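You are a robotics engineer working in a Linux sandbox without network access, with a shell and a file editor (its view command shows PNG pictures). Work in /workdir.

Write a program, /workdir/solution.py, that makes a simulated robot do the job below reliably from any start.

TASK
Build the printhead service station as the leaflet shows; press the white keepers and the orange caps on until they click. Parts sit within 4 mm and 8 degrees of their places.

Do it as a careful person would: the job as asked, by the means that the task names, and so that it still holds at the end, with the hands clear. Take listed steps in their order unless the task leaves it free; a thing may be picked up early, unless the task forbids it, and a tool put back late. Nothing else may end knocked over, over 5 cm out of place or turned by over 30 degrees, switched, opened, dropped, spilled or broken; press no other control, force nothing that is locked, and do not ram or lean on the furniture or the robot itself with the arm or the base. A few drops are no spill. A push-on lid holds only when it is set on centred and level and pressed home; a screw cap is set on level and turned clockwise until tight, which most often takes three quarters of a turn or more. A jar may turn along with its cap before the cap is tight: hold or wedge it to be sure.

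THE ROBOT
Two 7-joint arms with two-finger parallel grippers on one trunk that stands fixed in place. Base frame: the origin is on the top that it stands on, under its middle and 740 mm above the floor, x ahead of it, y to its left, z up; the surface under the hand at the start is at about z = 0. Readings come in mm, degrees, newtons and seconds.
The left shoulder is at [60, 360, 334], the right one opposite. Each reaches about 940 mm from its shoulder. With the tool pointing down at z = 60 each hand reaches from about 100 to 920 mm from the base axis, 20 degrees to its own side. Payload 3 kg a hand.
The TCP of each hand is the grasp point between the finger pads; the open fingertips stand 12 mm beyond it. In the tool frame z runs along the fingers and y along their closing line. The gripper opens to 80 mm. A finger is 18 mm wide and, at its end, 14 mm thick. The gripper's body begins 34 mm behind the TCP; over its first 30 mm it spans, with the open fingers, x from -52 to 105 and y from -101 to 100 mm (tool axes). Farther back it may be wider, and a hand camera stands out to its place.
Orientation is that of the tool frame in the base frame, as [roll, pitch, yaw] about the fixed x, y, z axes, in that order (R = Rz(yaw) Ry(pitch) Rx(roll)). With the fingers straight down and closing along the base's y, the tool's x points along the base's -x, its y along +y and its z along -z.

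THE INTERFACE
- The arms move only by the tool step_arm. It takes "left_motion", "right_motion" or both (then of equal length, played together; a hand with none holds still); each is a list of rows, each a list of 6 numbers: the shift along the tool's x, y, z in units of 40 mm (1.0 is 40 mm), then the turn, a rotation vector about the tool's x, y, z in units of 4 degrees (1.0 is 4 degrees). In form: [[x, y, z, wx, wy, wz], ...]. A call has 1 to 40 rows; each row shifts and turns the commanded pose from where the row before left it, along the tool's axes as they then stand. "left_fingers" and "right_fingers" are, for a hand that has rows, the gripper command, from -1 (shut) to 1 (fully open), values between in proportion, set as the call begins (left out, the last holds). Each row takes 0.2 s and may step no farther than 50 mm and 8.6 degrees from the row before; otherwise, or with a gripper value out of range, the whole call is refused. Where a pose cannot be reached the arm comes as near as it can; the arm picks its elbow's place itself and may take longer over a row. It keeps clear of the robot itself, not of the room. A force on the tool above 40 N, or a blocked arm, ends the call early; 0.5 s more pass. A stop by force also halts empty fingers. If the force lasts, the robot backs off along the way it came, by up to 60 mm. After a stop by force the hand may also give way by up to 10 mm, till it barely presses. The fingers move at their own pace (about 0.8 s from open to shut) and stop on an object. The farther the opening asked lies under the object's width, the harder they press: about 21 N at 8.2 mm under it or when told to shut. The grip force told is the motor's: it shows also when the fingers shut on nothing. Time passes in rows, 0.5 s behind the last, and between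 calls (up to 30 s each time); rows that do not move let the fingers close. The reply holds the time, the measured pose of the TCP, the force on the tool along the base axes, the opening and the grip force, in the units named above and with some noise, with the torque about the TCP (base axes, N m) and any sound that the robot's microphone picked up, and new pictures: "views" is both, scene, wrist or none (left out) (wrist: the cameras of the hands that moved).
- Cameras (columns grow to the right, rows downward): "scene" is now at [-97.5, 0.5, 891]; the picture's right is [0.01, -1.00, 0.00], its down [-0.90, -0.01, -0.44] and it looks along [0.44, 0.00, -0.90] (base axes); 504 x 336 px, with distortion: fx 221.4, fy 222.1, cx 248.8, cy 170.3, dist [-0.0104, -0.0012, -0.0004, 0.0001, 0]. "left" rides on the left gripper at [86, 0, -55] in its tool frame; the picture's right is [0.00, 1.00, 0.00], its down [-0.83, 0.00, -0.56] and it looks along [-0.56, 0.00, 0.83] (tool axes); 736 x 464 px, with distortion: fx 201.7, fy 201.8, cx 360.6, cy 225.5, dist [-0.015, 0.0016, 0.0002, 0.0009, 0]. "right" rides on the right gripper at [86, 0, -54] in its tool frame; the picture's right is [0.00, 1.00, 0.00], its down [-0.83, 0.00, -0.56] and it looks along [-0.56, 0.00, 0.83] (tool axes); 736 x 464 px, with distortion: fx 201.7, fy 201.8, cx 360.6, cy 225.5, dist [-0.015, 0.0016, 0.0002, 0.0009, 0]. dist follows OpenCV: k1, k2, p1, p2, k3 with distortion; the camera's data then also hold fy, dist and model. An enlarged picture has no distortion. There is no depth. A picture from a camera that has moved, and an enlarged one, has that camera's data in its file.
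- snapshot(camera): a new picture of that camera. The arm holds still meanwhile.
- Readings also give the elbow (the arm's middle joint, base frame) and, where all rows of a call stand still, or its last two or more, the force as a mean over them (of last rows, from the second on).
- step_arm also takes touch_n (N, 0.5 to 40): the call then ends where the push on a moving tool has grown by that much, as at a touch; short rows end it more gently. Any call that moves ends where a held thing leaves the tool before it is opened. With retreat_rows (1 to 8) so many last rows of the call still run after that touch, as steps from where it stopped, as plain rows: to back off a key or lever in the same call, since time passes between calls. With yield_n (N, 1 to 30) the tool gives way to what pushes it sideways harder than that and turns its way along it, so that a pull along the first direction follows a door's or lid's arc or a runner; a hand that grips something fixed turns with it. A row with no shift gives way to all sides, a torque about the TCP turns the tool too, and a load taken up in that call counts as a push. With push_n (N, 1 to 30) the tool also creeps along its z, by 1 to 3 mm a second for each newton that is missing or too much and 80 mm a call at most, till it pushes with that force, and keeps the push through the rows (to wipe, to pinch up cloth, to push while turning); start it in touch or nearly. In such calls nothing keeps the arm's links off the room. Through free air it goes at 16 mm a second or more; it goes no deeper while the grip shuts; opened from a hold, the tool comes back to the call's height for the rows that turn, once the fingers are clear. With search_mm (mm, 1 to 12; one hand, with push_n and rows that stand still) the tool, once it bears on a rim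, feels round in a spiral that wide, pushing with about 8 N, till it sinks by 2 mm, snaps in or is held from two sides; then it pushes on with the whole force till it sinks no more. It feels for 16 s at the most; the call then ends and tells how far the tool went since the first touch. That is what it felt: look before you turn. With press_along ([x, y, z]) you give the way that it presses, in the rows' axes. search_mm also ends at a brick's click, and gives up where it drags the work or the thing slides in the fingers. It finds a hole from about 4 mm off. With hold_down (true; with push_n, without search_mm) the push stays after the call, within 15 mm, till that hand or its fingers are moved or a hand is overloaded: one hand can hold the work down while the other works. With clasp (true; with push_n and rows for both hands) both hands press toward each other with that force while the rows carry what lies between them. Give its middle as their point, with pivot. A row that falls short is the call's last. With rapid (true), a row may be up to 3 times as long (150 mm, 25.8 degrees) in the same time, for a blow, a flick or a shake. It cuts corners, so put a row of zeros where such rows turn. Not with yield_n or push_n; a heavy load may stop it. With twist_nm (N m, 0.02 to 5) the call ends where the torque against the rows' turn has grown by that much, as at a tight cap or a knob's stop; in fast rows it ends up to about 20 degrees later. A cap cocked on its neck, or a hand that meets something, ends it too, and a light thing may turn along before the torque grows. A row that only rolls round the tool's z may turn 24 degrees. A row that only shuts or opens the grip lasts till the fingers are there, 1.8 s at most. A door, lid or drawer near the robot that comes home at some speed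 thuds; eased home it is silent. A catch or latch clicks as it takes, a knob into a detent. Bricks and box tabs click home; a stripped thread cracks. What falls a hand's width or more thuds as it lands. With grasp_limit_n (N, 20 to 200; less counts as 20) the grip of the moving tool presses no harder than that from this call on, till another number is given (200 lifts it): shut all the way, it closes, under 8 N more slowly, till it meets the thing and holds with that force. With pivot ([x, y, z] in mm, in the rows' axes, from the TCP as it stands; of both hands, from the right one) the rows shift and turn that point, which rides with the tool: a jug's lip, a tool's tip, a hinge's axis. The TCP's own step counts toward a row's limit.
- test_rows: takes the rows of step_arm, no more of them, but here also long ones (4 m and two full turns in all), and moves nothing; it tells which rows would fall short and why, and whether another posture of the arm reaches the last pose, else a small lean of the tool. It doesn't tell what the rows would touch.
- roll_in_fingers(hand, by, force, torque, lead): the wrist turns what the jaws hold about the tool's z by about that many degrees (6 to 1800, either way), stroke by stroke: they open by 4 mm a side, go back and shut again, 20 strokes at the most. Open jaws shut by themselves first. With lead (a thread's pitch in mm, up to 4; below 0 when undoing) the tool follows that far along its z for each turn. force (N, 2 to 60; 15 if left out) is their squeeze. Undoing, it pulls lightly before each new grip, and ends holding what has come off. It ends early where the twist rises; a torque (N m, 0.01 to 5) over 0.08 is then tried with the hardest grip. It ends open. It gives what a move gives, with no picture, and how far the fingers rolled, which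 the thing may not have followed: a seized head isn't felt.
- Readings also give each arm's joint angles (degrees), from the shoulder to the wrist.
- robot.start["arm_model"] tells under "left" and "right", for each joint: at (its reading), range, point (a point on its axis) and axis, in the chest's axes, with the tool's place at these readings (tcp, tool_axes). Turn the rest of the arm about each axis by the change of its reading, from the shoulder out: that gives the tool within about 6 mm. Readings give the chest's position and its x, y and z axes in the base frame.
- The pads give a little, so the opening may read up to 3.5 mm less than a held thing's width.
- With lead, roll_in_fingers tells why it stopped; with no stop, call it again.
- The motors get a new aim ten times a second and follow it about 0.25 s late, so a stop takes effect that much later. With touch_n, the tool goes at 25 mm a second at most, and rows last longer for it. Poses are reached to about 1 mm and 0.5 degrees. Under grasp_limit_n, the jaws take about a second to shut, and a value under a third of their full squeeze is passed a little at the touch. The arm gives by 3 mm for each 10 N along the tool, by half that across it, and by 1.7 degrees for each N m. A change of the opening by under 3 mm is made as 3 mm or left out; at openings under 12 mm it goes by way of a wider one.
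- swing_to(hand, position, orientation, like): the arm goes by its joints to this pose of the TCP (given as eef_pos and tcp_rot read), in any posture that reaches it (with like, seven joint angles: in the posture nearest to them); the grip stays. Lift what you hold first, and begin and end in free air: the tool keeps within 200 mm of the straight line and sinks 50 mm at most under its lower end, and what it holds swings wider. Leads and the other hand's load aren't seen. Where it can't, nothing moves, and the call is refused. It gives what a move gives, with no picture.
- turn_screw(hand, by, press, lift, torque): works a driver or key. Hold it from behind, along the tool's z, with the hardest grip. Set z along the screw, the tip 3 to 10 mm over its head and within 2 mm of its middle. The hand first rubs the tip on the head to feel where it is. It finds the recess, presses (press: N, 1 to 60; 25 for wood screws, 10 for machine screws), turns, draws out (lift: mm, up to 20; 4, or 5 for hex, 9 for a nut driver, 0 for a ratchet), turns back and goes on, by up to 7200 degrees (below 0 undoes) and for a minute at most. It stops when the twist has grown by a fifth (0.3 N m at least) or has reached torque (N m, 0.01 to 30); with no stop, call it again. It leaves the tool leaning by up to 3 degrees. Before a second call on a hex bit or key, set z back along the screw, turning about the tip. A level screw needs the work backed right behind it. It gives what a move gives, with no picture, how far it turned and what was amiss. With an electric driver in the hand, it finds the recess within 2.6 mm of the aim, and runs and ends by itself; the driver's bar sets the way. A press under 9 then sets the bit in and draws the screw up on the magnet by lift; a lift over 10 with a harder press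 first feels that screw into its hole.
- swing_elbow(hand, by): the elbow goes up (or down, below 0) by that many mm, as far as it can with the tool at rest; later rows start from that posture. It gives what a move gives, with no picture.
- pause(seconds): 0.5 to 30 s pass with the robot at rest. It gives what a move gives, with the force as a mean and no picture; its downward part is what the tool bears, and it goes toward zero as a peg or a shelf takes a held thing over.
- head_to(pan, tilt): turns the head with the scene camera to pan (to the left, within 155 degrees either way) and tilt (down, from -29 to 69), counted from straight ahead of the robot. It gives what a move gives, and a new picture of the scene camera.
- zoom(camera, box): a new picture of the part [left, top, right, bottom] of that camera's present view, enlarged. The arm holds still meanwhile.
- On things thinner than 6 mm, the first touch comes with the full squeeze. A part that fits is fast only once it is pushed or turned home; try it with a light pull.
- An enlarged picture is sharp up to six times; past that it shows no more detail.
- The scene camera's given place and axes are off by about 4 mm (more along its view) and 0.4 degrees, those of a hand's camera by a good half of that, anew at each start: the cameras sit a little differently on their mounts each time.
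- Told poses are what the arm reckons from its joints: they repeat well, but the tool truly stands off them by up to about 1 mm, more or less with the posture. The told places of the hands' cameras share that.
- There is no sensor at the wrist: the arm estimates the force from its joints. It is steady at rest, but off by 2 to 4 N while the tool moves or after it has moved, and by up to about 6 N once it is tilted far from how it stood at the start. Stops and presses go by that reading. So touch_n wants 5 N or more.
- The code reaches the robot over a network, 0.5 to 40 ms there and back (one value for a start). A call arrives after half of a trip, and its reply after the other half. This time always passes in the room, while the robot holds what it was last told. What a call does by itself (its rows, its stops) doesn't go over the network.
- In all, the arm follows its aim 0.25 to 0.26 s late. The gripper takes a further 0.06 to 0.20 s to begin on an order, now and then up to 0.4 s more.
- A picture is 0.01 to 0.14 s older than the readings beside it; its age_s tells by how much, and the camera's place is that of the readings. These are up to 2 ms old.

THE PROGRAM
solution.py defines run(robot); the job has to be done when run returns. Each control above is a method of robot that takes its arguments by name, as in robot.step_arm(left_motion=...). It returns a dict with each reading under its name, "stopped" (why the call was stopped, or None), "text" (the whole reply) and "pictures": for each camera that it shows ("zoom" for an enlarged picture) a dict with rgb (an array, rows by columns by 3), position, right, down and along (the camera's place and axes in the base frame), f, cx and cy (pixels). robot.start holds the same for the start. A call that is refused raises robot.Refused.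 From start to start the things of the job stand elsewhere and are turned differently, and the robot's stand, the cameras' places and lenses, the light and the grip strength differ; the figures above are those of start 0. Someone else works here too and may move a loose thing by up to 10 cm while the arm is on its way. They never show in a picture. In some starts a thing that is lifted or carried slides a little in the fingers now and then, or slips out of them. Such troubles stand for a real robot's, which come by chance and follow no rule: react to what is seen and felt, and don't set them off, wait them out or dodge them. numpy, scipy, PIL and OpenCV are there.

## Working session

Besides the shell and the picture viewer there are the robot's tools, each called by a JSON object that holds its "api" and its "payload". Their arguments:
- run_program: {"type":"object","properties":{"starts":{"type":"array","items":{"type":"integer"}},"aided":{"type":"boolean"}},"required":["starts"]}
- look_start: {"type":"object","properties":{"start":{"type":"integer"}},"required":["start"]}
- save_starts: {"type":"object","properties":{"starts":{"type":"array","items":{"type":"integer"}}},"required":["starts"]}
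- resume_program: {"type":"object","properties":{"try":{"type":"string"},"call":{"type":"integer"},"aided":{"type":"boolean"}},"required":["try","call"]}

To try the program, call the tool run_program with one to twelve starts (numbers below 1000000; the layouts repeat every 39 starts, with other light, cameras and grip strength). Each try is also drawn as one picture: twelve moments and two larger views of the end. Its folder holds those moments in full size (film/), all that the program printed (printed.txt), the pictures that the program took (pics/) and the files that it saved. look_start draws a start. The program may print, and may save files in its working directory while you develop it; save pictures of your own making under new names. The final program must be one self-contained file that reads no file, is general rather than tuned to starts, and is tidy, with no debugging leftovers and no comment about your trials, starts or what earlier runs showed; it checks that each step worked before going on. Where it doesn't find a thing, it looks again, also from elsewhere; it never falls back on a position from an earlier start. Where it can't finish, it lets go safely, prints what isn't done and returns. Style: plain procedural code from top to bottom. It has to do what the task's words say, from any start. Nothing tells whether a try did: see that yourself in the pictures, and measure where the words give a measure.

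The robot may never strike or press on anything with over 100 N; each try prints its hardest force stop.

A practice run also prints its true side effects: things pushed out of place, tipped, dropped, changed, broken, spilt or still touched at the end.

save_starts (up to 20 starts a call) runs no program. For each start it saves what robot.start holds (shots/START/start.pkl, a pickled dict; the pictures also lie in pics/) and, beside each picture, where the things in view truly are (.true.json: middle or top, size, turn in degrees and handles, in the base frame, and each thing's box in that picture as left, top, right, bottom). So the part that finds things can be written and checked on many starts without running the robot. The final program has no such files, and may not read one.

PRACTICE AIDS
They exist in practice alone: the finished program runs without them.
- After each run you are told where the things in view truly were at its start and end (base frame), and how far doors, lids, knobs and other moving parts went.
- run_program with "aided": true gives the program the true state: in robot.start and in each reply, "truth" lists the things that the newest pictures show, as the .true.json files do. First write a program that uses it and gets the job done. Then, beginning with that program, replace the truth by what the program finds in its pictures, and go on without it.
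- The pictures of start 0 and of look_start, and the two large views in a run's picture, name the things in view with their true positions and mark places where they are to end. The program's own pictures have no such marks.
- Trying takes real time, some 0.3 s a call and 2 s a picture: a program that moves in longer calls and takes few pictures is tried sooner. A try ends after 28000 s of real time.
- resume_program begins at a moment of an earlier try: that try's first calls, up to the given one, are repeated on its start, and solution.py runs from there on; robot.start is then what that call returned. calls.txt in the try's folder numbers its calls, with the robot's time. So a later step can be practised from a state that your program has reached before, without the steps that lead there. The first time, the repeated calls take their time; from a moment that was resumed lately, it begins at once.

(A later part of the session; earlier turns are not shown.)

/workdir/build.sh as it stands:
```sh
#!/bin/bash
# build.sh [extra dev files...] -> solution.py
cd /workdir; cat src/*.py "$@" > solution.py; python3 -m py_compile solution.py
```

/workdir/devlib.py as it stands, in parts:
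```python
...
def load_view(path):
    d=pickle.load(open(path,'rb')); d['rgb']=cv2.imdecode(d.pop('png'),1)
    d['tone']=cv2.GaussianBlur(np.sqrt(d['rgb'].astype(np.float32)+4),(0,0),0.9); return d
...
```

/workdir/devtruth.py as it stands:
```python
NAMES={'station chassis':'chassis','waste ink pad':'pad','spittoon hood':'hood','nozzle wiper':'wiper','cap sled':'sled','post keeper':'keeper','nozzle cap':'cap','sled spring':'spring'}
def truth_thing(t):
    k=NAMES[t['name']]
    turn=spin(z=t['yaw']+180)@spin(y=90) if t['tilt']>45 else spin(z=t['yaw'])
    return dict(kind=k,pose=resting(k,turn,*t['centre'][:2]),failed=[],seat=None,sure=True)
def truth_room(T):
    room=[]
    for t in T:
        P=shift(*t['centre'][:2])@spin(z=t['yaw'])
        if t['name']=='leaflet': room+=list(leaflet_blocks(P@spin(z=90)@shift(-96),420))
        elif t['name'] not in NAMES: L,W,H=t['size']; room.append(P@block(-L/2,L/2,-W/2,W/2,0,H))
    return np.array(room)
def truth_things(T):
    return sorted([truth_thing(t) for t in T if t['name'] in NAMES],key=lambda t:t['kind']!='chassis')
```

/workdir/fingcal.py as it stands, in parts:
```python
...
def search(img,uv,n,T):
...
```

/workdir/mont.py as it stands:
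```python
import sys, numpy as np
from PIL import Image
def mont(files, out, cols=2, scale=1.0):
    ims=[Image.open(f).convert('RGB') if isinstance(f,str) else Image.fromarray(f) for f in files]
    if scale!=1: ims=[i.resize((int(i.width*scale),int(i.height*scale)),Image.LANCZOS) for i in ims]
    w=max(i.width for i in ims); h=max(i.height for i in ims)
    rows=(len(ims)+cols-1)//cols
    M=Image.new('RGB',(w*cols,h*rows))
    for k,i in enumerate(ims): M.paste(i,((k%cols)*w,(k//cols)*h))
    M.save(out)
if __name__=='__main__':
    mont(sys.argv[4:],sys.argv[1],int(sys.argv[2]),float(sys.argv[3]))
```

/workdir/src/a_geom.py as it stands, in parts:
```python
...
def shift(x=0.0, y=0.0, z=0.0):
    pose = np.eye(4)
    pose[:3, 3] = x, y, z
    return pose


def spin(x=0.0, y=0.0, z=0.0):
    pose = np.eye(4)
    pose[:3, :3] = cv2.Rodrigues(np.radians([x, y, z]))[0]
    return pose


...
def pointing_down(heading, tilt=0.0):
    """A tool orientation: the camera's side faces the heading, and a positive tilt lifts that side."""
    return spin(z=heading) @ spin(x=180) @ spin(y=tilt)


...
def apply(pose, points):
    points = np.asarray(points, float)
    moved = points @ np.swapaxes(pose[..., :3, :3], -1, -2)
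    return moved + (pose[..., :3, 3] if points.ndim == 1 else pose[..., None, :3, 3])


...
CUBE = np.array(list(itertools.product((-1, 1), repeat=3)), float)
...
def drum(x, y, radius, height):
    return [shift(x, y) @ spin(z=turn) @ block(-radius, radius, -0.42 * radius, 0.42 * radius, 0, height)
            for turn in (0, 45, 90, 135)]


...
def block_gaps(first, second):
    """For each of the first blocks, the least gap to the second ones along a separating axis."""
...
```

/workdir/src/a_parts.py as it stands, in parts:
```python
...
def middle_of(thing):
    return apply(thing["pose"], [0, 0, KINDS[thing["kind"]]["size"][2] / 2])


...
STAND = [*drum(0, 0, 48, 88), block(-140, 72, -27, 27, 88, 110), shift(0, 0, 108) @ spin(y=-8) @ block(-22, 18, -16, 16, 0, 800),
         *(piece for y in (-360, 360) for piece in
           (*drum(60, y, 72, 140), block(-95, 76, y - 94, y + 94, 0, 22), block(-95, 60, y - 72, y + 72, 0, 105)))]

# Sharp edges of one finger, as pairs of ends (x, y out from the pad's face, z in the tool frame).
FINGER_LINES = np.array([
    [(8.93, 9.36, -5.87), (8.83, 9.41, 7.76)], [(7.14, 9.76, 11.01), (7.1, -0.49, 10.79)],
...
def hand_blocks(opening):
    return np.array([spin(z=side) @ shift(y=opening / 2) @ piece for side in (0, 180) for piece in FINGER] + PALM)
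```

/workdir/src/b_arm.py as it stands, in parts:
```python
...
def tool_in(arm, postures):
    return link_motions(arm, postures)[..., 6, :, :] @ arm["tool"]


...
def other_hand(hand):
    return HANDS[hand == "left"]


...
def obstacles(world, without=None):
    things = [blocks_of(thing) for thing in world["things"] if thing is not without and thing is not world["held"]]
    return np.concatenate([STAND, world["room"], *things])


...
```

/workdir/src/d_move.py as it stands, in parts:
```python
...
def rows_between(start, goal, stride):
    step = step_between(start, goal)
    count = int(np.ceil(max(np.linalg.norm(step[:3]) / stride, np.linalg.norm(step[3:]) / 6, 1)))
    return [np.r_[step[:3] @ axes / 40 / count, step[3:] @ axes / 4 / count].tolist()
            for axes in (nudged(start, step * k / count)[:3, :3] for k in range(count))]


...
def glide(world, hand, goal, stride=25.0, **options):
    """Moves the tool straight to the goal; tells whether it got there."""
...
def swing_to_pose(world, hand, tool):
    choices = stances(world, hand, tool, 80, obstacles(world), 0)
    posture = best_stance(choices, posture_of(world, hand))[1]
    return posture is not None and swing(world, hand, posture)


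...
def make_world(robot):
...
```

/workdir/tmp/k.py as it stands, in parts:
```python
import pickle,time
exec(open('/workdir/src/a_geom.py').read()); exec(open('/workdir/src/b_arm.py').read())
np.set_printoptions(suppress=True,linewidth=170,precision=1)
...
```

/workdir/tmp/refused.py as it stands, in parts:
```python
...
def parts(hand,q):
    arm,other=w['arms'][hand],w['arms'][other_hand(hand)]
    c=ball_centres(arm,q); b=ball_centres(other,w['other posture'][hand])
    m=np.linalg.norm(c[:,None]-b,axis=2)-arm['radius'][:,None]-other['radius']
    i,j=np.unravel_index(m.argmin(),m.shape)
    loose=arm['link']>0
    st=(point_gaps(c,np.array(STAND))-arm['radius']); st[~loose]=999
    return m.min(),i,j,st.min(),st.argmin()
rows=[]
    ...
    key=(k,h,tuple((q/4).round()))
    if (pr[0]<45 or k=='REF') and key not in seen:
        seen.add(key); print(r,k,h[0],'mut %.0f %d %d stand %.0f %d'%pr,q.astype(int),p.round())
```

```bash
cd /workdir; cat > tmp/exp_margin.py <<'E'
import re
def run(robot):
    world=make_world(robot)
    for hand, arm in world["arms"].items():
        glide(world, hand, tool_in(arm, world["other posture"][other_hand(hand)]), 35, **{hand + "_fingers": 0.0})
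    hand='left'; arm=world['arms'][hand]
    for name,base,angs,d0 in (('other',np.array([60,-360,0.]),(20,50,80),270),('own',np.array([60,360,0.]),(0,-40,-75),290),('mast',np.array([0,0,0.]),(0,50,85),230)):
      other=np.array([b for b in STAND if abs(b[1,3]-base[1])<100])
      for ang in angs:
        way=spin(z=ang)[:3,0]
        for rel in (90,180):
            tool=shift(*(base+d0*way+[0,0,130]))@pointing_down(ang+rel)
            if not swing_to_pose(world,hand,tool): print(name,ang,rel,'no start'); continue
            out=[]
            for z in (15,50,80):
                low=shift(z=z-130)@tool
                first=rows_between(world['aim'][hand],low,200)
                rows=first+rows_between(low,shift(*-152*way)@low,4)[:38]
                t=robot.test_rows(left_motion=rows)['text']; m=re.search(r'\(row (\d+): ([^;]*)',t)
                if m:
                    n=int(m.group(1))-len(first)-1; p=shift(*-4*n*way)@low
                    g=block_gaps(p@hand_blocks(40),other)
                    out.append('z%d d%d gap %.0f/%.0f %s'%(z,d0-4*n,g[:6].min(),g[6:].min(),m.group(2)[-14:]))
                else: out.append('z%d free'%z)
            print(name,ang,rel,' | '.join(out))
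E
./build.sh devtail.py tmp/exp_margin.py
```

```text
(no output)
```

{"api": "run_program", "payload": {"starts": [3], "aided": true}}

```text
start 3: the program ran to its end; ended at 56 s after 62 calls; force stops 0; side effects: none; picture: runs/022_start3/film.png
truly, at the start (base frame, mm): station chassis middle [241.0, -59.0, 21.0], turned 178.0 degrees; waste ink pad middle [373.0, 62.0, 14.0], turned -83.0 degrees; spittoon hood middle [298.0, 254.0, 17.0], turned 160.0 degrees; nozzle wiper middle [414.0, 383.0, 16.0], turned -75.0 degrees; nozzle wiper middle [341.0, 165.0, 16.0], turned -85.0 degrees; sled spring middle [451.0, 163.0, 10.0], turned 82.0 degrees; sled spring middle [272.0, 119.0, 10.0], turned 127.0 degrees; cap sled middle [153.0, -202.0, 6.0], turned 152.0 degrees; post keeper middle [232.0, 57.0, 7.0], turned 75.0 degrees; post keeper middle [193.0, -130.0, 7.0], turned -155.0 degrees; nozzle cap middle [255.0, -193.0, 7.0], turned -133.0 degrees; nozzle cap middle [216.0, 113.0, 7.0], turned -8.0 degrees; nozzle cap middle [282.0, -376.0, 7.0], turned -56.0 degrees; nozzle cap middle [461.0, -43.0, 7.0], turned -34.0 degrees; leaflet middle [610.0, 25.0, 133.0], turned -90.0 degrees; pack of surface wipes middle [601.0, 445.0, 27.0], turned -83.0 degrees
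truly, at the end (base frame, mm): station chassis middle [241.0, -59.0, 21.0], turned 178.0 degrees; waste ink pad middle [373.0, 62.0, 14.0], turned -83.0 degrees; nozzle wiper middle [414.0, 383.0, 16.0], turned -75.0 degrees; nozzle wiper middle [341.0, 165.0, 16.0], turned -85.0 degrees; sled spring middle [451.0, 163.0, 10.0], turned 82.0 degrees; cap sled middle [153.0, -202.0, 6.0], turned 152.0 degrees; post keeper middle [232.0, 57.0, 7.0], turned 75.0 degrees; post keeper middle [193.0, -130.0, 7.0], turned -155.0 degrees; nozzle cap middle [255.0, -193.0, 7.0], turned -133.0 degrees; nozzle cap middle [216.0, 113.0, 7.0], turned -8.0 degrees; nozzle cap middle [282.0, -376.0, 7.0], turned -56.0 degrees; nozzle cap middle [461.0, -43.0, 7.0], turned -34.0 degrees; leaflet middle [610.0, 25.0, 133.0], turned -90.0 degrees
other 20 90 z15 d206 gap 80/25 e robot's body | z50 d206 gap 80/25 e robot's body | z80 d206 gap 80/25 e robot's body
other 20 180 z15 d214 gap 124/30 e robot's body | z50 d214 gap 124/30 e robot's body | z80 d214 gap 124/30 e robot's body
other 50 90 z15 d206 gap 77/28 e robot's body | z50 d210 gap 80/32 e robot's body | z80 d206 gap 80/28 e robot's body
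other 50 180 z15 d214 gap 120/33 e robot's body | z50 d214 gap 120/33 e robot's body | z80 d214 gap 120/33 e robot's body
other 80 90 z15 d206 gap 63/27 e robot's body | z50 d206 gap 63/27 e robot's body | z80 d206 gap 76/27 e robot's body
other 80 180 z15 d214 gap 107/32 e robot's body | z50 d214 gap 107/32 e robot's body | z80 d214 gap 107/32 e robot's body
own 0 90 z15 d206 gap 86/31 e robot's body | z50 d206 gap 86/31 e robot's body | z80 d250 gap 130/75  the shoulder)
own 0 180 z15 d210 gap 126/32 e robot's body | z50 d214 gap 130/36 e robot's body | z80 d250 gap 166/72  the shoulder)
own -40 90 z15 d210 gap 88/32 e robot's body | z50 d210 gap 88/32 e robot's body | z80 d250 gap 128/72  the shoulder)
own -40 180 z15 d214 gap 128/33 e robot's body | z50 d214 gap 128/33 e robot's body | z80 d250 gap 164/69  the shoulder)
own -75 90 z15 d294 gap 152/96 e robot's body | z50 d210 gap 68/30 e robot's body | z80 d250 gap 108/70  the shoulder)
own -75 180 z15 d294 gap 188/93 e robot's body | z50 d294 gap 188/93  the shoulder) | z80 d250 gap 144/67  the shoulder)
mast 0 90 z15 d142 gap 38/-0 e robot's body | z50 d134 gap 14/-0 e robot's body | z80 d114 gap -0/-0 e robot's body
mast 0 180 z15 d142 gap 58/-0 e robot's body | z50 d122 gap 38/-0 e robot's body | z80 d118 gap 34/-0 e robot's body
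mast 50 90 no start
mast 50 180 no start
mast 85 90 no start
mast 85 180 no start
```

```bash
cd /workdir; python3 - <<'E'
s=open('src/b_arm.py').read()
s=s.replace('''
# Sharp edges of one finger''','''# The robot does not let its hands come nearer than this to the arms' feet.
KEEP_OUT = [*drum(60, -360, 101, 160), *drum(60, 360, 101, 160)]

# Sharp edges of one finger''')
s=s.replace('np.concatenate([STAND, world["room"], *things])','np.concatenate([STAND, KEEP_OUT, world["room"], *things])')
open('src/b_arm.py','w').write(s)
s=open('tmp/refused.py').read()
s=s.replace("st.min(),st.argmin()","block_gaps(tool_in(arm,q)@hand_blocks(30),np.array(KEEP_OUT)).min(),st.min()").replace("stand %.0f %d","keepout %.0f stand %.0f")
s=s.replace("if (pr[0]<45 or k=='REF')","if ((pr[0]<16 or pr[3]<3) and k!='REF' or k=='REF' and pr[3]>1)")
open('tmp/refused.py','w').write(s)
E
python3 tmp/refused.py | head -70; cat tmp/plan_all.py
```

```text
{'right': array([-20., -25.,  -4., 145.,  -2.,  60.,  -2.]), 'left': array([-20., -25.,  -3., 145.,  -2.,  60.,  -2.])}
exec(open('/workdir/devlib.py').read())
class R: pass
def load(s):
    T={}
    for f in glob.glob(f'shots/{s}/pics/*.true.json'):
        for t in json.load(open(f))['things']: T[t['name'],tuple(t['centre'])]=t
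    r=R(); r.start=pickle.load(open(f'shots/{s}/start.pkl','rb')); w=make_world(r); w['things']=truth_things(T.values()); w['room']=truth_room(T.values())
    for h in HANDS: w['now'][h+'_joint angles']=w['other posture'][other_hand(h)]
    return w
def tilt(T): return int(round(np.degrees(np.arcsin(T[2,0]))))
for s in map(int,sys.argv[1:] if __name__=="__main__" else []):
    w=load(s); out=[]; t0=time.time()
    for kind,seat in STEPS:
        c=[t for t in w['things'] if t['kind']==kind and t['seat'] is None]
        if not c: continue
        th=c[0]; o=kind+':'
        for _ in range(5):
            p=plan_transfer(w,th,seat)
            if p is None: o+='NONE%s'%th['pose'][:2,3].round(); break
            p,r=p; h=p['hand']; oh=other_hand(h); w['now'][oh+'_joint angles']=w['other posture'][h]
            r1=plan_swings(w,h,p['posture'],[]); w['now'][h+'_joint angles']=p['posture']; w['trail'][h]+=r1 or []; w['held']=th; th['grip']=p['grip']
            r2=plan_swings(w,h,r['posture'],[]); w['trail'][h]+=r2 or []; w['held']=None; w['now'][h+'_joint angles']=r['posture']
            o+='[%s %d/%d c%d %s%s]'%(h[0],tilt(p['tool']),tilt(r['tool']),r['cost'],len(r1) if r1 else 'X',len(r2) if r2 else 'X')
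            P=r['tool']@p['grip']
            if r['goal'] is not None: th['pose']=P; th['seat']=seat; break
            th['pose']=settled(kind,P)
        else: o+='LOOP'
        out.append(o)
    print(s,round(time.time()-t0),' '.join(out),flush=True)Traceback (most recent call last):
  File "/workdir/tmp/refused.py", line 22, in <module>
    out=[(parts(h,q),r,k,h,q,p) for r,k,h,q,p in rows]
          ~~~~~^^^^^
  File "/workdir/tmp/refused.py", line 12, in parts
    return m.min(),i,j,block_gaps(tool_in(arm,q)@hand_blocks(30),np.array(KEEP_OUT)).min(),st.min()
                                                                          ^^^^^^^^
NameError: name 'KEEP_OUT' is not defined
```

```bash
cd /workdir; grep -n "Sharp edges\|^STAND" src/*.py; python3 - <<'E'
s=open('/workdir/src/a_parts.py').read()
if '# Sharp edges of one finger' in s:
    s=s.replace('''
# Sharp edges of one finger''','''# The robot does not let its hands come nearer than this to the arms' feet.
KEEP_OUT = [*drum(60, -360, 101, 160), *drum(60, 360, 101, 160)]

# Sharp edges of one finger''')
    open('/workdir/src/a_parts.py','w').write(s)
E
python3 tmp/refused.py | head -70
```

```text
src/a_parts.py:83:STAND = [*drum(0, 0, 48, 88), block(-140, 72, -27, 27, 88, 110), shift(0, 0, 108) @ spin(y=-8) @ block(-22, 18, -16, 16, 0, 800),
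src/a_parts.py:87:# Sharp edges of one finger, as pairs of ends (x, y out from the pad's face, z in the tool frame).
{'right': array([-20., -25.,  -4., 145.,  -2.,  60.,  -2.]), 'left': array([-20., -25.,  -3., 145.,  -2.,  60.,  -2.])}
020_start2/ REF r mut -15 23 3 keepout 57 stand 8 [ -9 -58  91 125  79  66 -74] [ 20. 213. 223.]
020_start2/ REF r mut -8 23 3 keepout 61 stand 4 [ -7 -52  92 129  86  59 -80] [ 21. 213. 224.]
020_start2/ REF r mut -4 27 3 keepout 59 stand 0 [ -6 -50  92 132  98  59  88] [ 20. 212. 224.]
020_start2/ REF r mut -3 23 3 keepout 60 stand 8 [ -6 -60  89 132 100  67 -89] [ 20. 212. 224.]
021_start3/ REF l mut 2 18 5 keepout 16 stand 41 [ 52  29  29 122 -23  35 -23] [ 149. -206.  100.]
020_start3/ REF l mut 3 23 5 keepout 44 stand 61 [ 80  17  -1 118   8  50  46] [ 153. -202.  179.]
018_start6/ ok  r mut 3 15 3 keepout 59 stand 82 [ 57  72  38  48 -38  70 -93] [279. 402.  94.]
019_start11 REF r mut 8 21 3 keepout 21 stand 55 [ 43  41  40  99 -32  52 -71] [209. 289. 144.]
021_start3/ ok  l mut 9 18 5 keepout 21 stand 49 [ 51  28  29 122 -24  35 -23] [ 152. -200.  100.]
021_start3/ REF l mut 10 19 5 keepout 31 stand 44 [ 59  19  22 123 -11  40  58] [ 152. -201.  160.]
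018_start6/ ok  r mut 10 14 3 keepout 8 stand 42 [  38   62   52   83  -53   61 -102] [242. 329.  86.]
020_start3/ REF l mut 11 27 5 keepout 37 stand 26 [ 66  13  17 130 -48  32 -86] [ 150. -200.  180.]
020_start17 ok  r mut 12 28 3 keepout 24 stand 39 [ 29  42  52 106 -17  52  85] [176. 253. 154.]
020_start3/ ok  l mut 12 19 5 keepout -1 stand 29 [ 76  23   4 119   7  43  47] [ 153. -202.  129.]
020_start11 ok  r mut 13 18 3 keepout -8 stand 24 [ 40  49  44  98 -42  51 -65] [208. 288.  94.]
018_start6/ ok  r mut 14 14 3 keepout 15 stand 47 [  38   63   52   82  -53   62 -101] [241. 330.  87.]
021_start3/ ok  l mut 14 20 5 keepout 35 stand 49 [ 57  18  24 124 -11  40  58] [ 155. -195.  160.]
015_start25 ok  r mut 15 18 3 keepout 23 stand 52 [ 74  29   4 116  -4  35 -63] [186. 229.  96.]
020_start3/ REF l mut 15 19 5 keepout 2 stand 34 [ 70  19  11 128 -37  28 -95] [ 150. -200.  130.]
020_start3/ ok  l mut 16 19 5 keepout -8 stand 26 [ 74  23   6 120   6  43  46] [ 154. -201.  128.]
011_start13 ok  r mut 16 14 3 keepout -6 stand 29 [ 41  57  43  83 -21  92  28] [205. 186.  84.]
020_start11 REF r mut 17 21 3 keepout 17 stand 60 [ 39  43  44  99 -37  54 -68] [207. 289. 144.]
020_start3/ ok  l mut 18 27 1 keepout -6 stand 29 [ 64  20  19 128 -58  30 -77] [ 150. -200.  130.]
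020_start3/ ok  l mut 19 27 1 keepout -8 stand 29 [  38   36   42  110   -6   58 -127] [ 153. -202.  130.]
019_start11 REF r mut 20 14 3 keepout 4 stand 33 [ 43  47  39  98 -38  49 -68] [209. 289.  94.]
018_start6/ ok  r mut 21 14 3 keepout -6 stand 35 [  35   66   57   81  -58   64 -123] [245. 331.  87.]
016_start13 ok  r mut 21 14 3 keepout -2 stand 34 [ 40  58  44  83 -22  93  29] [204. 187.  91.]
020_start3/ ok  l mut 23 27 1 keepout -8 stand 32 [  27   48   55  104  -15   67 -122] [ 155. -202.  131.]
018_start24 ok  l mut 23 14 5 keepout 1 stand 37 [ 45  48  35  95 -35  48 -18] [ 237. -292.   83.]
020_start2/ ok  l mut 25 14 5 keepout -10 stand 19 [ 38  64  51  80 -52  61   0] [ 267. -330.   78.]
020_start17 REF r mut 25 14 3 keepout 12 stand 51 [ 45  37  34 106 -23  38 -32] [200. 285. 129.]
019_start8/ ok  r mut 27 14 3 keepout 1 stand 38 [ 41  48  40  97 -39  50 -14] [223. 286.  87.]
020_start3/ ok  l mut 28 23 1 keepout -10 stand 33 [ 39  35  40 110  -5  59  52] [ 154. -202.  130.]
021_start3/ ok  l mut 28 18 5 keepout -3 stand 29 [   9   67   76  120  -76   68 -176] [ 161. -185.  100.]
020_start17 ok  r mut 29 14 3 keepout -4 stand 27 [ 32  66  62  80 -37  80  62] [200. 287. 130.]
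018_start6/ ok  r mut 32 18 3 keepout -11 stand 28 [  53   35   24  110  -20   40 -107] [215. 247. 100.]
020_start17 ok  r mut 33 18 3 keepout -11 stand 33 [ 62  25  18 125   1  32  82] [144. 189.  94.]
020_start17 ok  r mut 33 14 3 keepout -6 stand 30 [ 33  46  47 106 -18  47  84] [176. 253. 104.]
021_start3/ ok  l mut 34 18 5 keepout -3 stand 30 [  8  67  76 121 -76  67 -86] [ 164. -179.  100.]
021_start3/ ok  l mut 35 18 5 keepout -2 stand 31 [ 55  24  23 127 -18  32  61] [ 164. -180.  100.]
020_start2/ ok  r mut 35 18 3 keepout -0 stand 38 [ 44  41  35 108 -23  39 -67] [185. 264.  88.]
021_start3/ ok  l mut 36 23 2 keepout -11 stand 25 [ 50  35  26 110 -22  40  33] [ 231. -240.  100.]
021_start3/ ok  l mut 37 18 5 keepout 1 stand 36 [   7   68   77  122  -78   68 -176] [ 168. -174.  100.]
020_start2/ ok  r mut 37 28 1 keepout -11 stand 30 [  16   71   71  126  -96   42 -155] [ 20. 213.  94.]
020_start17 ok  r mut 41 18 3 keepout 1 stand 39 [ 46  44  32 105 -28  34 -28] [200. 286.  79.]
020_start17 ok  r mut 43 14 3 keepout -8 stand 30 [ 40  46  38  99 -36  48  16] [250. 275.  92.]
021_start3/ ok  l mut 43 23 2 keepout -2 stand 31 [ 53  34  22 111 -19  39  31] [ 235. -237.  100.]
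020_start19 ok  r mut 49 23 2 keepout -3 stand 9 [103  24 -15 131 -77  34 -41] [133. 166.  81.]
020_start4/ REF r mut 281 18 3 keepout 210 stand 195 [ 26  -3  18 156 -71  25 -93] [366. -81. 145.]
020_start4/ REF r mut 301 18 3 keepout 195 stand 224 [ 35   1   7 150 -49  43 -58] [ 396. -131.  143.]
019_start8/ REF r mut 306 14 3 keepout 210 stand 218 [ 37  31   5 115  26  70  25] [368.  20.  83.]
020_start4/ REF r mut 345 28 3 keepout 199 stand 227 [ 28  17   9 140  47  52  28] [327. -44.  83.]
020_start4/ REF r mut 355 14 3 keepout 159 stand 210 [ 24  -2  11 152 -32  50 -70] [ 385. -201.  143.]
020_start4/ REF r mut 401 14 3 keepout 161 stand 193 [ 18   1  10 156 -41  34 -53] [ 401. -212.  113.]
020_start4/ REF r mut 407 14 3 keepout 160 stand 222 [ 20   2   3 153 -17  34 -51] [ 422. -225.  116.]
```

```bash
cd /workdir; sed -i 's/drum(60, -360, 101, 160), \*drum(60, 360, 101, 160)/drum(60, -360, 93, 155), *drum(60, 360, 93, 155)/' src/a_parts.py; grep -B2 -A2 REFUSED runs/020_start4/log.txt | cut -c1-200 | grep -v "view\|seen" | head -50; grep -B1 -A1 REFUSED runs/019_start8/log.txt | cut -c1-200 | tail -8
```

```text
    took [ 0.52  0.53  0.45 -0.14 -0.14  0.1 ] 28.0 26.7
  826  416.3 step_ r  [266.5, -203.0, 81.6] F [1.7, -0.8, -0.5] w 26.7 
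REFUSED swing_to it found no way there; nothing moved right [ 385. -201.  143.] [ 24  -2  11 152 -32  50 -70] from [  21   -6   16  172 -146   19 -192]
REFUSED swing_to it found no way there; nothing moved right [ 396. -131.  143.] [ 35   1   7 150 -49  43 -58] from [  21   -6   16  172 -146   19 -192]
REFUSED swing_to it found no way there; nothing moved right [ 401. -212.  113.] [ 18   1  10 156 -41  34 -53] from [  21   -6   16  172 -146   19 -192]
REFUSED swing_to it found no way there; nothing moved right [366. -81. 145.] [ 26  -3  18 156 -71  25 -93] from [  21   -6   16  172 -146   19 -192]
REFUSED swing_to it found no way there; nothing moved right [ 422. -225.  116.] [ 20   2   3 153 -17  34 -51] from [  21   -6   16  172 -146   19 -192]
  838  421.1 swing r  [369.0, -133.2, 141.4] F [1.5, -3.3, 0.1] w 26.7 [  27   -5   16  159  -69   35 -112]
  846  425.4 swing r  [326.9, -43.6, 83.5] F [-1.2, 0.1, -0.8] w 26.7 [ 26  18  11 140  46  52  28]
--
    took [ 0.49  0.17  0.75  0.17 -0.03 -0.03] 28.0 26.7
 1048  549.9 step_ r  [362.4, -164.9, 81.0] F [-0.5, 0.4, -2.6] w 26.7 
REFUSED swing_to it found no way there; nothing moved right [327. -44.  83.] [ 28  17   9 140  47  52  28] from [  15   13   11  145   21   51 -161]
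 1055  553.6 swing r  [329.0, 6.0, 121.1] F [0.1, -0.2, 1.2] w 0.0 [ 35  11  13 140  28  41 -36] heard: thud stopped (right hand): the held thing left the tool; the commanded pose is now the measured 
    FELL
REFUSED swing_to it found no way there; nothing moved right [228. 353.  95.] [ 36  70  60  78 -54  63 -59] from [ 26  49  47  86 -51  62 -38]
  132   60.5 swing r  [308.7, 348.5, 178.8] F [1.2, -1.1, 0.2] w 79.9 [ 31  59  60  82 -65  63 -55]
REFUSED swing_to it found no way there; nothing moved right [228. 353.  95.] [ 36  70  60  78 -54  63 -59] from [ 31  59  60  82 -65  63 -55]
    PLAN pad ('right', -1)
--
 1028  509.9 step_ r  [223.3, -64.4, 80.5] F [1.6, 1.2, -1.4] w 26.3 
REFUSED swing_to it found no way there; nothing moved right [368.  20.  83.] [ 37  31   5 115  26  70  25] from [  60    4    3  160  143   17 -161]
 1039  513.4 swing r  [344.1, 143.6, 148.8] F [0.2, 0.3, -0.2] w 26.3 [ 46  20   7 128  88  43 -56]
```

```bash
cd /workdir; for r in 020_start11 020_start22; do echo == $r; grep -n -i "above 40\|force on the tool rose\|blocked\|stopped" runs/$r/log.txt | grep -v "force on the tool changed" | cut -c1-260; done
```

```text
== 020_start11
503: 1112  573.6 step_ r {'touch_n': 6} [357.6, -79.2, 12.4] F [-1.0, 1.8, -2.2] w 26.7  stops so far: 1, the hardest at 40 N stopped in row 12 (right hand): the force on the tool passed its limit at 40 N (the readings are from after the stop); the commanded p
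== 020_start22
75:  205   75.6 step_ r {'right_fingers': -1.0} [296.7, 304.5, 29.8] F [1.1, 0.7, 2.0] w 37.2  stops so far: 1, the hardest at 40 N stopped in row 1 (right hand): the force on the tool passed its limit at 40 N (the readings are from after the stop); the comman
```

```bash
cd /workdir; sed -n 488,512p runs/020_start11/log.txt | cut -c1-220; echo; sed -n 62,86p runs/020_start22/log.txt | cut -c1-220
```

```text
      seen cap [170.26 -47.45   6.5 ] [ 1. -0. -0.] 1.53 0.82 | [(1.53, 0.82), (0.8, 0.4), (0.8, 0.57), (0.12, 0.29)]
    PLAN cap ('right', 1)
 1078  554.8 swing r  [468.6, -157.0, 171.4] F [-3.9, -2.1, -6.2] w 80.0 [ -50    6   87  155 -118   53 -150]
 1081  557.4 swing r  [167.5, -48.5, 77.9] F [-1.4, 1.8, -1.5] w 80.0 [-33  70  81 160 -92  69 -83]
 1083  559.1 step_ r {'right_fingers': -0.050000000000000044} [167.7, -48.5, 77.8] F [-1.3, 1.7, -1.6] w 37.6 
    view 71
      seen cap [170.21 -47.25   6.5 ] [ 1. -0.  0.] 1.5 0.78 | [(1.5, 0.78), (0.82, 0.38), (0.72, 0.49), (0.09, 0.27)]
 1088  561.4 step_ r  [168.2, -48.0, 52.8] F [0.1, -0.3, 0.3] w 37.6 
 1090  563.6 step_ r {'touch_n': 7} [168.0, -48.0, 12.6] F [-0.7, 0.9, -0.2] w 37.6 
 1092  565.1 step_ r {'right_fingers': -1.0} [168.0, -48.0, 12.6] F [-0.7, 0.8, -0.1] w 26.7 
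    took [-0.31  0.27 -0.4  -0.22 -0.01 -0.05] 28.0 26.7
 1096  566.7 step_ r  [168.1, -48.3, 78.1] F [-0.5, 1.6, -0.7] w 26.7 
 1100  568.2 swing r  [277.3, 31.8, 170.2] F [-0.3, 0.9, -1.5] w 26.7 [-36  45  90 147 -68  46 -61]
 1103  569.6 swing r  [357.7, -79.2, 78.1] F [-1.2, 2.7, -1.4] w 26.7 [-34  33  67 149 -64  34 -63]
 1105  570.4 step_ r  [358.2, -79.7, 58.0] F [-0.5, 0.5, -2.4] w 26.7 
 1112  573.6 step_ r {'touch_n': 6} [357.6, -79.2, 12.4] F [-1.0, 1.8, -2.2] w 26.7  stops so far: 1, the hardest at 40 N stopped in row 12 (right hand): the force on the tool passed its limit at 40 N (the readings are f
 1113  574.9 step_ r {'right_fingers': -0.050000000000000044} [357.6, -79.2, 12.4] F [-1.0, 2.0, -2.3] w 37.6  stops so far: 1, the hardest at 40 N
 1115  576.5 step_ r  [357.8, -79.4, 77.5] F [-1.0, 0.6, -1.8] w 37.6  stops so far: 1, the hardest at 40 N
    PLAN cap ('left', 0)
 1124  581.5 swing r  [558.2, -366.3, 188.7] F [-1.3, -0.1, -2.3] w 37.6 [-36   3  37 141 -35  32 -64] stops so far: 1, the hardest at 40 N
 1126  583.8 swing r  [429.9, -520.4, 330.4] F [-0.7, 1.3, -3.5] w 37.6 [-19 -25  -4 145  -2  60  -2] stops so far: 1, the hardest at 40 N
 1130  587.2 swing l  [431.7, -58.2, 186.9] F [-0.3, 0.0, -1.7] w 38.4 [-14  28  70 130 -80  51 106] stops so far: 1, the hardest at 40 N
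 1133  589.1 swing l  [355.1, -78.2, 80.8] F [-0.4, 0.1, -1.0] w 38.4 [ -22   70   74  138 -123   65   98] stops so far: 1, the hardest at 40 N
 1135  590.2 step_ l {'left_fingers': -0.050000000000000044} [355.1, -78.1, 80.8] F [-0.3, 0.0, -0.9] w 38.4  stops so far: 1, the hardest at 40 N
    view 72

      seen pad [297.34 305.28  14.  ] [-0. -0.  1.] 1.49 0.79 | [(1.39, 0.81), (1.24, 0.47), (1.23, 0.47), (1.05, 0.49), (1.04, 0.47)]
      seen pad [135.18 430.08  14.  ] [0. 0. 1.] 0.87 0.36 | [(0.75, 0.36), (0.68, 0.24), (0.67, 0.23), (0.67, 0.24), (0.65, 0.25)]
    INSPECT pad 30
  182   62.7 swing r  [331.7, 286.2, 132.1] F [0.5, 0.1, 1.4] w 80.0 [ 38  47  37  88 -32  56 -65]
    view 15
      seen pad [297.18 304.73  14.  ] [0. 0. 1.] 1.69 0.83 | [(1.69, 0.83), (1.46, 0.82), (0.93, 0.36), (0.93, 0.36), (0.86, 0.32)]
    PLAN pad ('right', -1)
  193   68.6 swing r  [296.9, 305.5, 93.8] F [1.3, 0.9, 2.5] w 80.0 [ 41  53  38  86 -38  55 -80]
  195   69.9 step_ r {'right_fingers': 0.55} [296.9, 305.3, 93.7] F [1.7, 1.0, 2.2] w 61.9 
    view 16
      seen pad [297.23 304.63  14.  ] [0. 0. 1.] 1.66 0.8 | [(1.66, 0.8), (1.44, 0.81), (0.86, 0.31), (0.85, 0.31), (0.37, 0.1)]
  201   72.5 step_ r  [296.7, 305.1, 68.4] F [0.2, -0.4, 2.1] w 61.9 
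  203   74.6 step_ r {'touch_n': 7} [296.6, 304.6, 28.0] F [0.6, 1.0, 3.0] w 61.9 
  205   75.6 step_ r {'right_fingers': -1.0} [296.7, 304.5, 29.8] F [1.1, 0.7, 2.0] w 37.2  stops so far: 1, the hardest at 40 N stopped in row 1 (right hand): the force on the tool passed its limit at 40 N (the readings
    took [-0.53 -0.13  1.3   0.03  0.2   0.04] 52.0 37.2
  208   77.1 step_ r  [296.8, 304.6, 95.0] F [2.0, 1.4, 0.0] w 37.2  stops so far: 1, the hardest at 40 N
  212   80.2 swing r  [211.9, 62.1, 203.8] F [0.5, 2.2, 1.2] w 37.2 [  2  -7  67 142  17  48   0] stops so far: 1, the hardest at 40 N
  217   82.4 swing r  [305.4, -243.1, 99.3] F [0.5, 1.3, 1.4] w 37.2 [-35 -39  85 172  75  41  44] stops so far: 1, the hardest at 40 N
    view 17
    grip [ 0.3   0.01 -0.9   0.08  0.51 -0.06] 0.56
    grip [ 0.53 -0.02 -1.08  0.05  0.52 -0.07] 0.57
    station [ 1.24  0.21 -0.02  0.    0.    0.03] 0.73
  222   83.8 step_ r  [306.6, -242.5, 55.5] F [0.6, 0.1, 1.5] w 37.2  stops so far: 1, the hardest at 40 N
    view 18
    grip [ 0.04 -0.02 -0.13 -0.   -0.11 -0.04] 0.54
```

```bash
cd /workdir; grep -h "took.* \(52\|36\).0 " runs/01[89]*/log.txt runs/020*/log.txt | awk '{print $(NF-1),$NF}' | tr '\n' ';'; echo; grep -n "PLAN\|PUSH\|SURVEY\|INSPECT\|FELL\|EXP\|PUT BACK\|TOO" runs/020_start22/log.txt | awk '{$1=$1};1' | tr '\n' ';' | cut -c1-3000
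```

```text
52.0 37.4;36.0 34.8;52.0 40.0;36.0 34.9;52.0 38.7;36.0 26.6;52.0 38.9;36.0 26.6;52.0 39.4;52.0 39.6;52.0 39.6;36.0 26.3;36.0 34.9;52.0 38.7;36.0 34.8;52.0 39.7;52.0 40.0;52.0 39.7;36.0 35.1;36.0 27.4;36.0 34.8;36.0 34.8;52.0 38.8;36.0 35.0;36.0 35.0;52.0 40.3;52.0 37.2;36.0 34.8;36.0 34.8;52.0 38.6;52.0 40.0;36.0 35.0;
12: SURVEY;52: PLAN pad ('right', -1);58: INSPECT pad 110;64: INSPECT pad 30;68: PLAN pad ('right', -1);96: PLAN hood ('left', -1);126: PLAN spring ('right', -1);140: EXP drop spring [ 2.66 -61.82 0. ];146: FELL;148: INSPECT spring 110;154: PLAN spring ('right', -1);182: INSPECT spring 30;190: PLAN spring ('right', 0);208: PLAN spring ('right', -1);236: PLAN wiper ('left', -1);250: EXP drop wiper [ 17.19 -59.85 0. ];256: FELL;257: INSPECT wiper 110;264: PLAN wiper ('left', -1);293: INSPECT wiper 30;298: PLAN wiper ('left', -1);326: PLAN sled ('left', -1);338: EXP drop sled [-71. -60.61 0. ];344: FELL;345: INSPECT sled 110;350: INSPECT sled 30;354: PLAN sled ('left', -1);381: PLAN keeper ('left', -1);393: EXP drop keeper [ -8.78 118.28 0. ];399: FELL;401: INSPECT keeper 110;406: PLAN keeper ('left', -1);437: INSPECT keeper 30;448: PLAN keeper ('left', 0);466: PLAN keeper ('left', -1);495: INSPECT cap 30;501: PLAN cap ('left', 1);512: EXP drop cap [27.32 74.03 0. ];518: FELL;519: INSPECT cap 110;525: INSPECT cap 30;529: PLAN cap ('left', -1);557: INSPECT cap 30;562: PLAN cap ('left', 0);578: PLAN cap ('left', -1);607: INSPECT cap 30;612: PLAN cap ('left', 1);627: PLAN cap ('left', 0);644: PLAN cap ('left', -1);673: INSPECT cap 30;674: PLAN cap None;675: PUSH cap None;676: SURVEY;696: PLAN cap None;697: PUSH cap None;698: SURVEY;717: PLAN cap None;718: PUSH cap None;719: SURVEY;738: PLAN cap None;739: PUSH cap None;740: SURVEY;759: PLAN cap None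;760: PUSH cap None;761: SURVEY;780: PLAN cap None;781: PUSH cap None;782: SURVEY;801: PLAN cap None;802: PUSH cap None;803: SURVEY;804: TOO MANY SURVEYS;805: PLAN cap None;806: PUSH cap None;807: SURVEY;808: TOO MANY SURVEYS;809: PLAN cap None;810: PUSH cap None;811: SURVEY;812: TOO MANY SURVEYS;813: PLAN cap None;814: PUSH cap None;815: SURVEY;816: TOO MANY SURVEYS;817: PLAN cap None;818: PUSH cap None;819: SURVEY;820: TOO MANY SURVEYS;821: PLAN cap None;822: PUSH cap None;823: SURVEY;824: TOO MANY SURVEYS;825: PLAN cap None;826: PUSH cap None;827: SURVEY;828: TOO MANY SURVEYS;829: PLAN cap None;830: PUSH cap None;831: SURVEY;832: TOO MANY SURVEYS;833: PLAN cap None;834: PUSH cap None;
```

```bash
cd /workdir; sed -n 52,58p runs/020_start22/log.txt | cut -c1-200; sed -n 676,697p runs/020_start22/log.txt | cut -c1-200 | grep seen; python3 - <<'E'
exec(open('/workdir/devlib.py').read())
fs=sorted(glob.glob('runs/020_start22/v*.pkl')); v=load_view(fs[-1]); 
for t in v['things']: print(t['kind'],t['seat'] is not None,middle_of(t).round(),t['pose'][:3,2].round(2))
print(v['room'][:,:3,3].round())
v=load_view(fs[8])
T={}
for f in fs[4:13]:
    for t in load_view(f)['truth'] or []: T[t['name'],tuple(t['centre'])]=t
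for t in T.values(): print(t['name'],t['centre'],t['yaw'])
E
```

```text
    PLAN pad ('right', -1)
  153   47.1 swing l  [429.7, 520.3, 329.9] F [0.5, -1.3, 1.5] w 80.0 [-19 -25  -4 145  -2  60  -2]
  156   49.6 swing r  [505.1, -200.6, 198.9] F [1.4, 1.4, 1.0] w 80.0 [  5   8  18 128 -15  64 -27]
  159   52.4 swing r  [216.0, 295.4, 93.5] F [1.1, 0.5, 1.6] w 80.0 [ 34  56  52  94 -52  57 -51]
  161   53.9 step_ r {'right_fingers': 0.55} [216.0, 295.3, 93.4] F [1.1, 0.4, 1.8] w 61.9 
    view 13
    INSPECT pad 110
      seen station [ 271.33 -164.35   21.  ] [0. 0. 1.] 1.6 0.75 | [(1.6, 0.75), (1.26, 0.45)]
      seen station [613.79 282.88  21.  ] [0. 0. 1.] 0.88 0.45 | [(0.86, 0.42)]
      seen station [532.67 520.45  21.  ] [ 0. -0.  1.] 0.94 0.25 | [(0.91, 0.22)]
      seen station [ 524.29 -771.85   21.  ] [0. 0. 1.] 0.41 0.25 | [(0.35, 0.26)]
      seen cap [ 163.61 -384.65    6.5 ] [ 1.  0. -0.] 1.47 0.84 | [(1.47, 0.84), (1.32, 0.83), (1.0, 0.7), (0.99, 0.66), (0.81, 0.53)]
chassis True [ 271. -165.   21.] [ 0. -0.  1.]
pad True [ 305. -243.   20.] [ 0. -0.  1.]
keeper True [233. -76.  39.] [ 0. -0.  1.]
keeper True [ 271. -165.   39.] [ 0. -0.  1.]
hood True [ 305. -243.   23.] [ 0. -0.  1.]
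sled True [ 252. -120.   31.] [ 0. -0.  1.]
cap True [ 264. -147.   41.] [ 0. -0.  1.]
cap True [ 256. -129.   41.] [ 0. -0.  1.]
cap True [ 249. -112.   41.] [ 0. -0.  1.]
spring True [233. -76.  16.] [ 0. -0.  1.]
spring True [ 271. -165.   16.] [ 0. -0.  1.]
wiper True [ 271. -204.   21.] [ 0. -0.  1.]
wiper True [ 300. -191.   21.] [ 0. -0.  1.]
cap False [ 164. -385.    7.] [ 0.95 -0.32  0.  ]
[[ 633. -124.  118.]
 [ 762. -124.  750.]
 [ 630.  352.   30.]]
station chassis [272.0, -164.0, 21.0] 114.0
waste ink pad [217.0, 296.0, 14.0] -24.0
spittoon hood [147.0, 23.0, 17.0] 169.0
nozzle wiper [409.0, -88.0, 16.0] 146.0
nozzle wiper [228.0, 66.0, 16.0] -83.0
sled spring [265.0, 112.0, 10.0] 82.0
sled spring [254.0, 241.0, 10.0] 21.0
cap sled [395.0, 1.0, 6.0] -1.0
post keeper [293.0, -432.0, 7.0] -116.0
post keeper [460.0, -371.0, 7.0] -4.0
nozzle cap [278.0, -340.0, 7.0] -31.0
nozzle cap [360.0, -337.0, 7.0] -121.0
nozzle cap [463.0, -233.0, 7.0] 17.0
nozzle cap [165.0, -386.0, 7.0] -19.0
mug [601.0, 685.0, 48.0] -125.0
pack of surface wipes [601.0, 295.0, 27.0] -83.0
leaflet [610.0, -125.0, 133.0] -90.0
waste ink pad [297.0, 305.0, 14.0] -10.0
```

```bash
cd /workdir; cat > tmp/exp_margin.py <<'E'
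import re
def run(robot):
    world=make_world(robot)
    for hand, arm in world["arms"].items():
        glide(world, hand, tool_in(arm, world["other posture"][other_hand(hand)]), 35, **{hand + "_fingers": 0.0})
    hand='right'; arm=world['arms'][hand]; base=np.array([60,-360,0.]); other=np.array([b for b in STAND if abs(b[1,3]-base[1])<100])
    ang=-14; way=spin(z=ang)[:3,0]; d0=200
    for rel,tilt in ((0,-20),(0,-28),(0,-35),(0,-45),(0,-60),(180,30),(180,42),(180,60),(180,80)):
        tool=shift(*(base+d0*way+[0,0,110]))@pointing_down(ang+rel,tilt)
        if not swing_to_pose(world,hand,tool): print(rel,tilt,'no start'); continue
        out=[]
        for z in (13,40):
            low=shift(z=z-110)@tool
            first=rows_between(world['aim'][hand],low,200); first=first[:1] if len(first)==1 else first
            rows=first+rows_between(low,shift(*-114*way)@low,3)[:38]
            t=robot.test_rows(right_motion=rows)['text']; m=re.search(r'\(row (\d+): ([^;]*)',t)
            if m:
                n=int(m.group(1))-len(first)-1; p=shift(*-3*n*way)@low
                pts=apply(p@hand_blocks(40),CUBE); 
                g=block_gaps(p@hand_blocks(40),other)
                out.append('z%d d%d gaps %s %s'%(z,d0-3*n,(g+72).round().astype(int)[[0,1,2,6,7,8,9,10,11]],m.group(2)[-30:]))
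            else: out.append('z%d free'%z)
        print(rel,tilt,' | '.join(out))
E
./build.sh devtail.py tmp/exp_margin.py
```

```text
(no output)
```

{"api": "run_program", "payload": {"starts": [22], "aided": true}}

```text
start 22: the program ran to its end; ended at 25 s after 26 calls; force stops 0; side effects: none; picture: runs/023_start22/film.png
truly, at the start (base frame, mm): station chassis middle [272.0, -164.0, 21.0], turned 114.0 degrees; waste ink pad middle [217.0, 296.0, 14.0], turned -24.0 degrees; spittoon hood middle [147.0, 23.0, 17.0], turned 169.0 degrees; nozzle wiper middle [409.0, -88.0, 16.0], turned 146.0 degrees; nozzle wiper middle [228.0, 66.0, 16.0], turned -83.0 degrees; sled spring middle [265.0, 112.0, 10.0], turned 82.0 degrees; sled spring middle [254.0, 241.0, 10.0], turned 21.0 degrees; cap sled middle [395.0, 1.0, 6.0], turned -1.0 degrees; post keeper middle [293.0, -432.0, 7.0], turned -116.0 degrees; post keeper middle [460.0, -371.0, 7.0], turned -4.0 degrees; nozzle cap middle [278.0, -340.0, 7.0], turned -31.0 degrees; nozzle cap middle [360.0, -337.0, 7.0], turned -121.0 degrees; nozzle cap middle [463.0, -233.0, 7.0], turned 17.0 degrees; leaflet middle [610.0, -125.0, 133.0], turned -90.0 degrees; pack of surface wipes middle [601.0, 295.0, 27.0], turned -83.0 degrees
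truly, at the end (base frame, mm): station chassis middle [272.0, -164.0, 21.0], turned 114.0 degrees; waste ink pad middle [217.0, 296.0, 14.0], turned -24.0 degrees; spittoon hood middle [147.0, 23.0, 17.0], turned 169.0 degrees; nozzle wiper middle [409.0, -88.0, 16.0], turned 146.0 degrees; nozzle wiper middle [228.0, 66.0, 16.0], turned -83.0 degrees; sled spring middle [265.0, 112.0, 10.0], turned 82.0 degrees; sled spring middle [254.0, 241.0, 10.0], turned 21.0 degrees; cap sled middle [395.0, 1.0, 6.0], turned -1.0 degrees; post keeper middle [293.0, -432.0, 7.0], turned -116.0 degrees; post keeper middle [460.0, -371.0, 7.0], turned -4.0 degrees; nozzle cap middle [278.0, -340.0, 7.0], turned -31.0 degrees; nozzle cap middle [360.0, -337.0, 7.0], turned -121.0 degrees; nozzle cap middle [463.0, -233.0, 7.0], turned 17.0 degrees; nozzle cap middle [165.0, -386.0, 7.0], turned -19.0 degrees; mug middle [601.0, 685.0, 48.0], turned -125.0 degrees; pack of surface wipes middle [601.0, 295.0, 27.0], turned -83.0 degrees
0 -20 no start
0 -28 z13 d152 gaps [133 144 147 141 138 119 195 248 261] its end (1 is at the shoulder) | z40 d164 gaps [145 156 159 153 150 131 207 260 273] its end (1 is at the shoulder)
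0 -35 z13 d119 gaps [100 114 117 114 112  93 165 215 228] its end (1 is at the shoulder) | z40 d134 gaps [114 128 132 129 127 108 180 230 243] its end (1 is at the shoulder)
0 -45 z13 d104 gaps [ 84 103 106 106 106  89 153 197 210] rm would meet the robot's body | z40 d113 gaps [ 93 111 115 115 115  98 162 206 219] rm would meet the robot's body
0 -60 z13 free | z40 d110 gaps [ 90 112 118 122 125 112 160 193 206] rm would meet the robot's body
180 30 z13 d158 gaps [139 154 154 149 146 196 100  93  91] rm would meet the robot's body | z40 d158 gaps [139 154 154 149 146 196 100  93  91] rm would meet the robot's body
180 42 z13 d137 gaps [122 138 140 137 136 178  98  93  93] rm would meet the robot's body | z40 d137 gaps [122 138 140 137 136 178  98  93  98] rm would meet the robot's body
180 60 z13 d101 gaps [ 88 106 118 113 116 143  92  91  95] rm would meet the robot's body | z40 d110 gaps [ 97 115 126 122 125 152 101 101 110] rm would meet the robot's body
180 80 z13 free | z40 d110 gaps [ 99 119 133 134 141 147 136 138 147] rm would meet the robot's body
```

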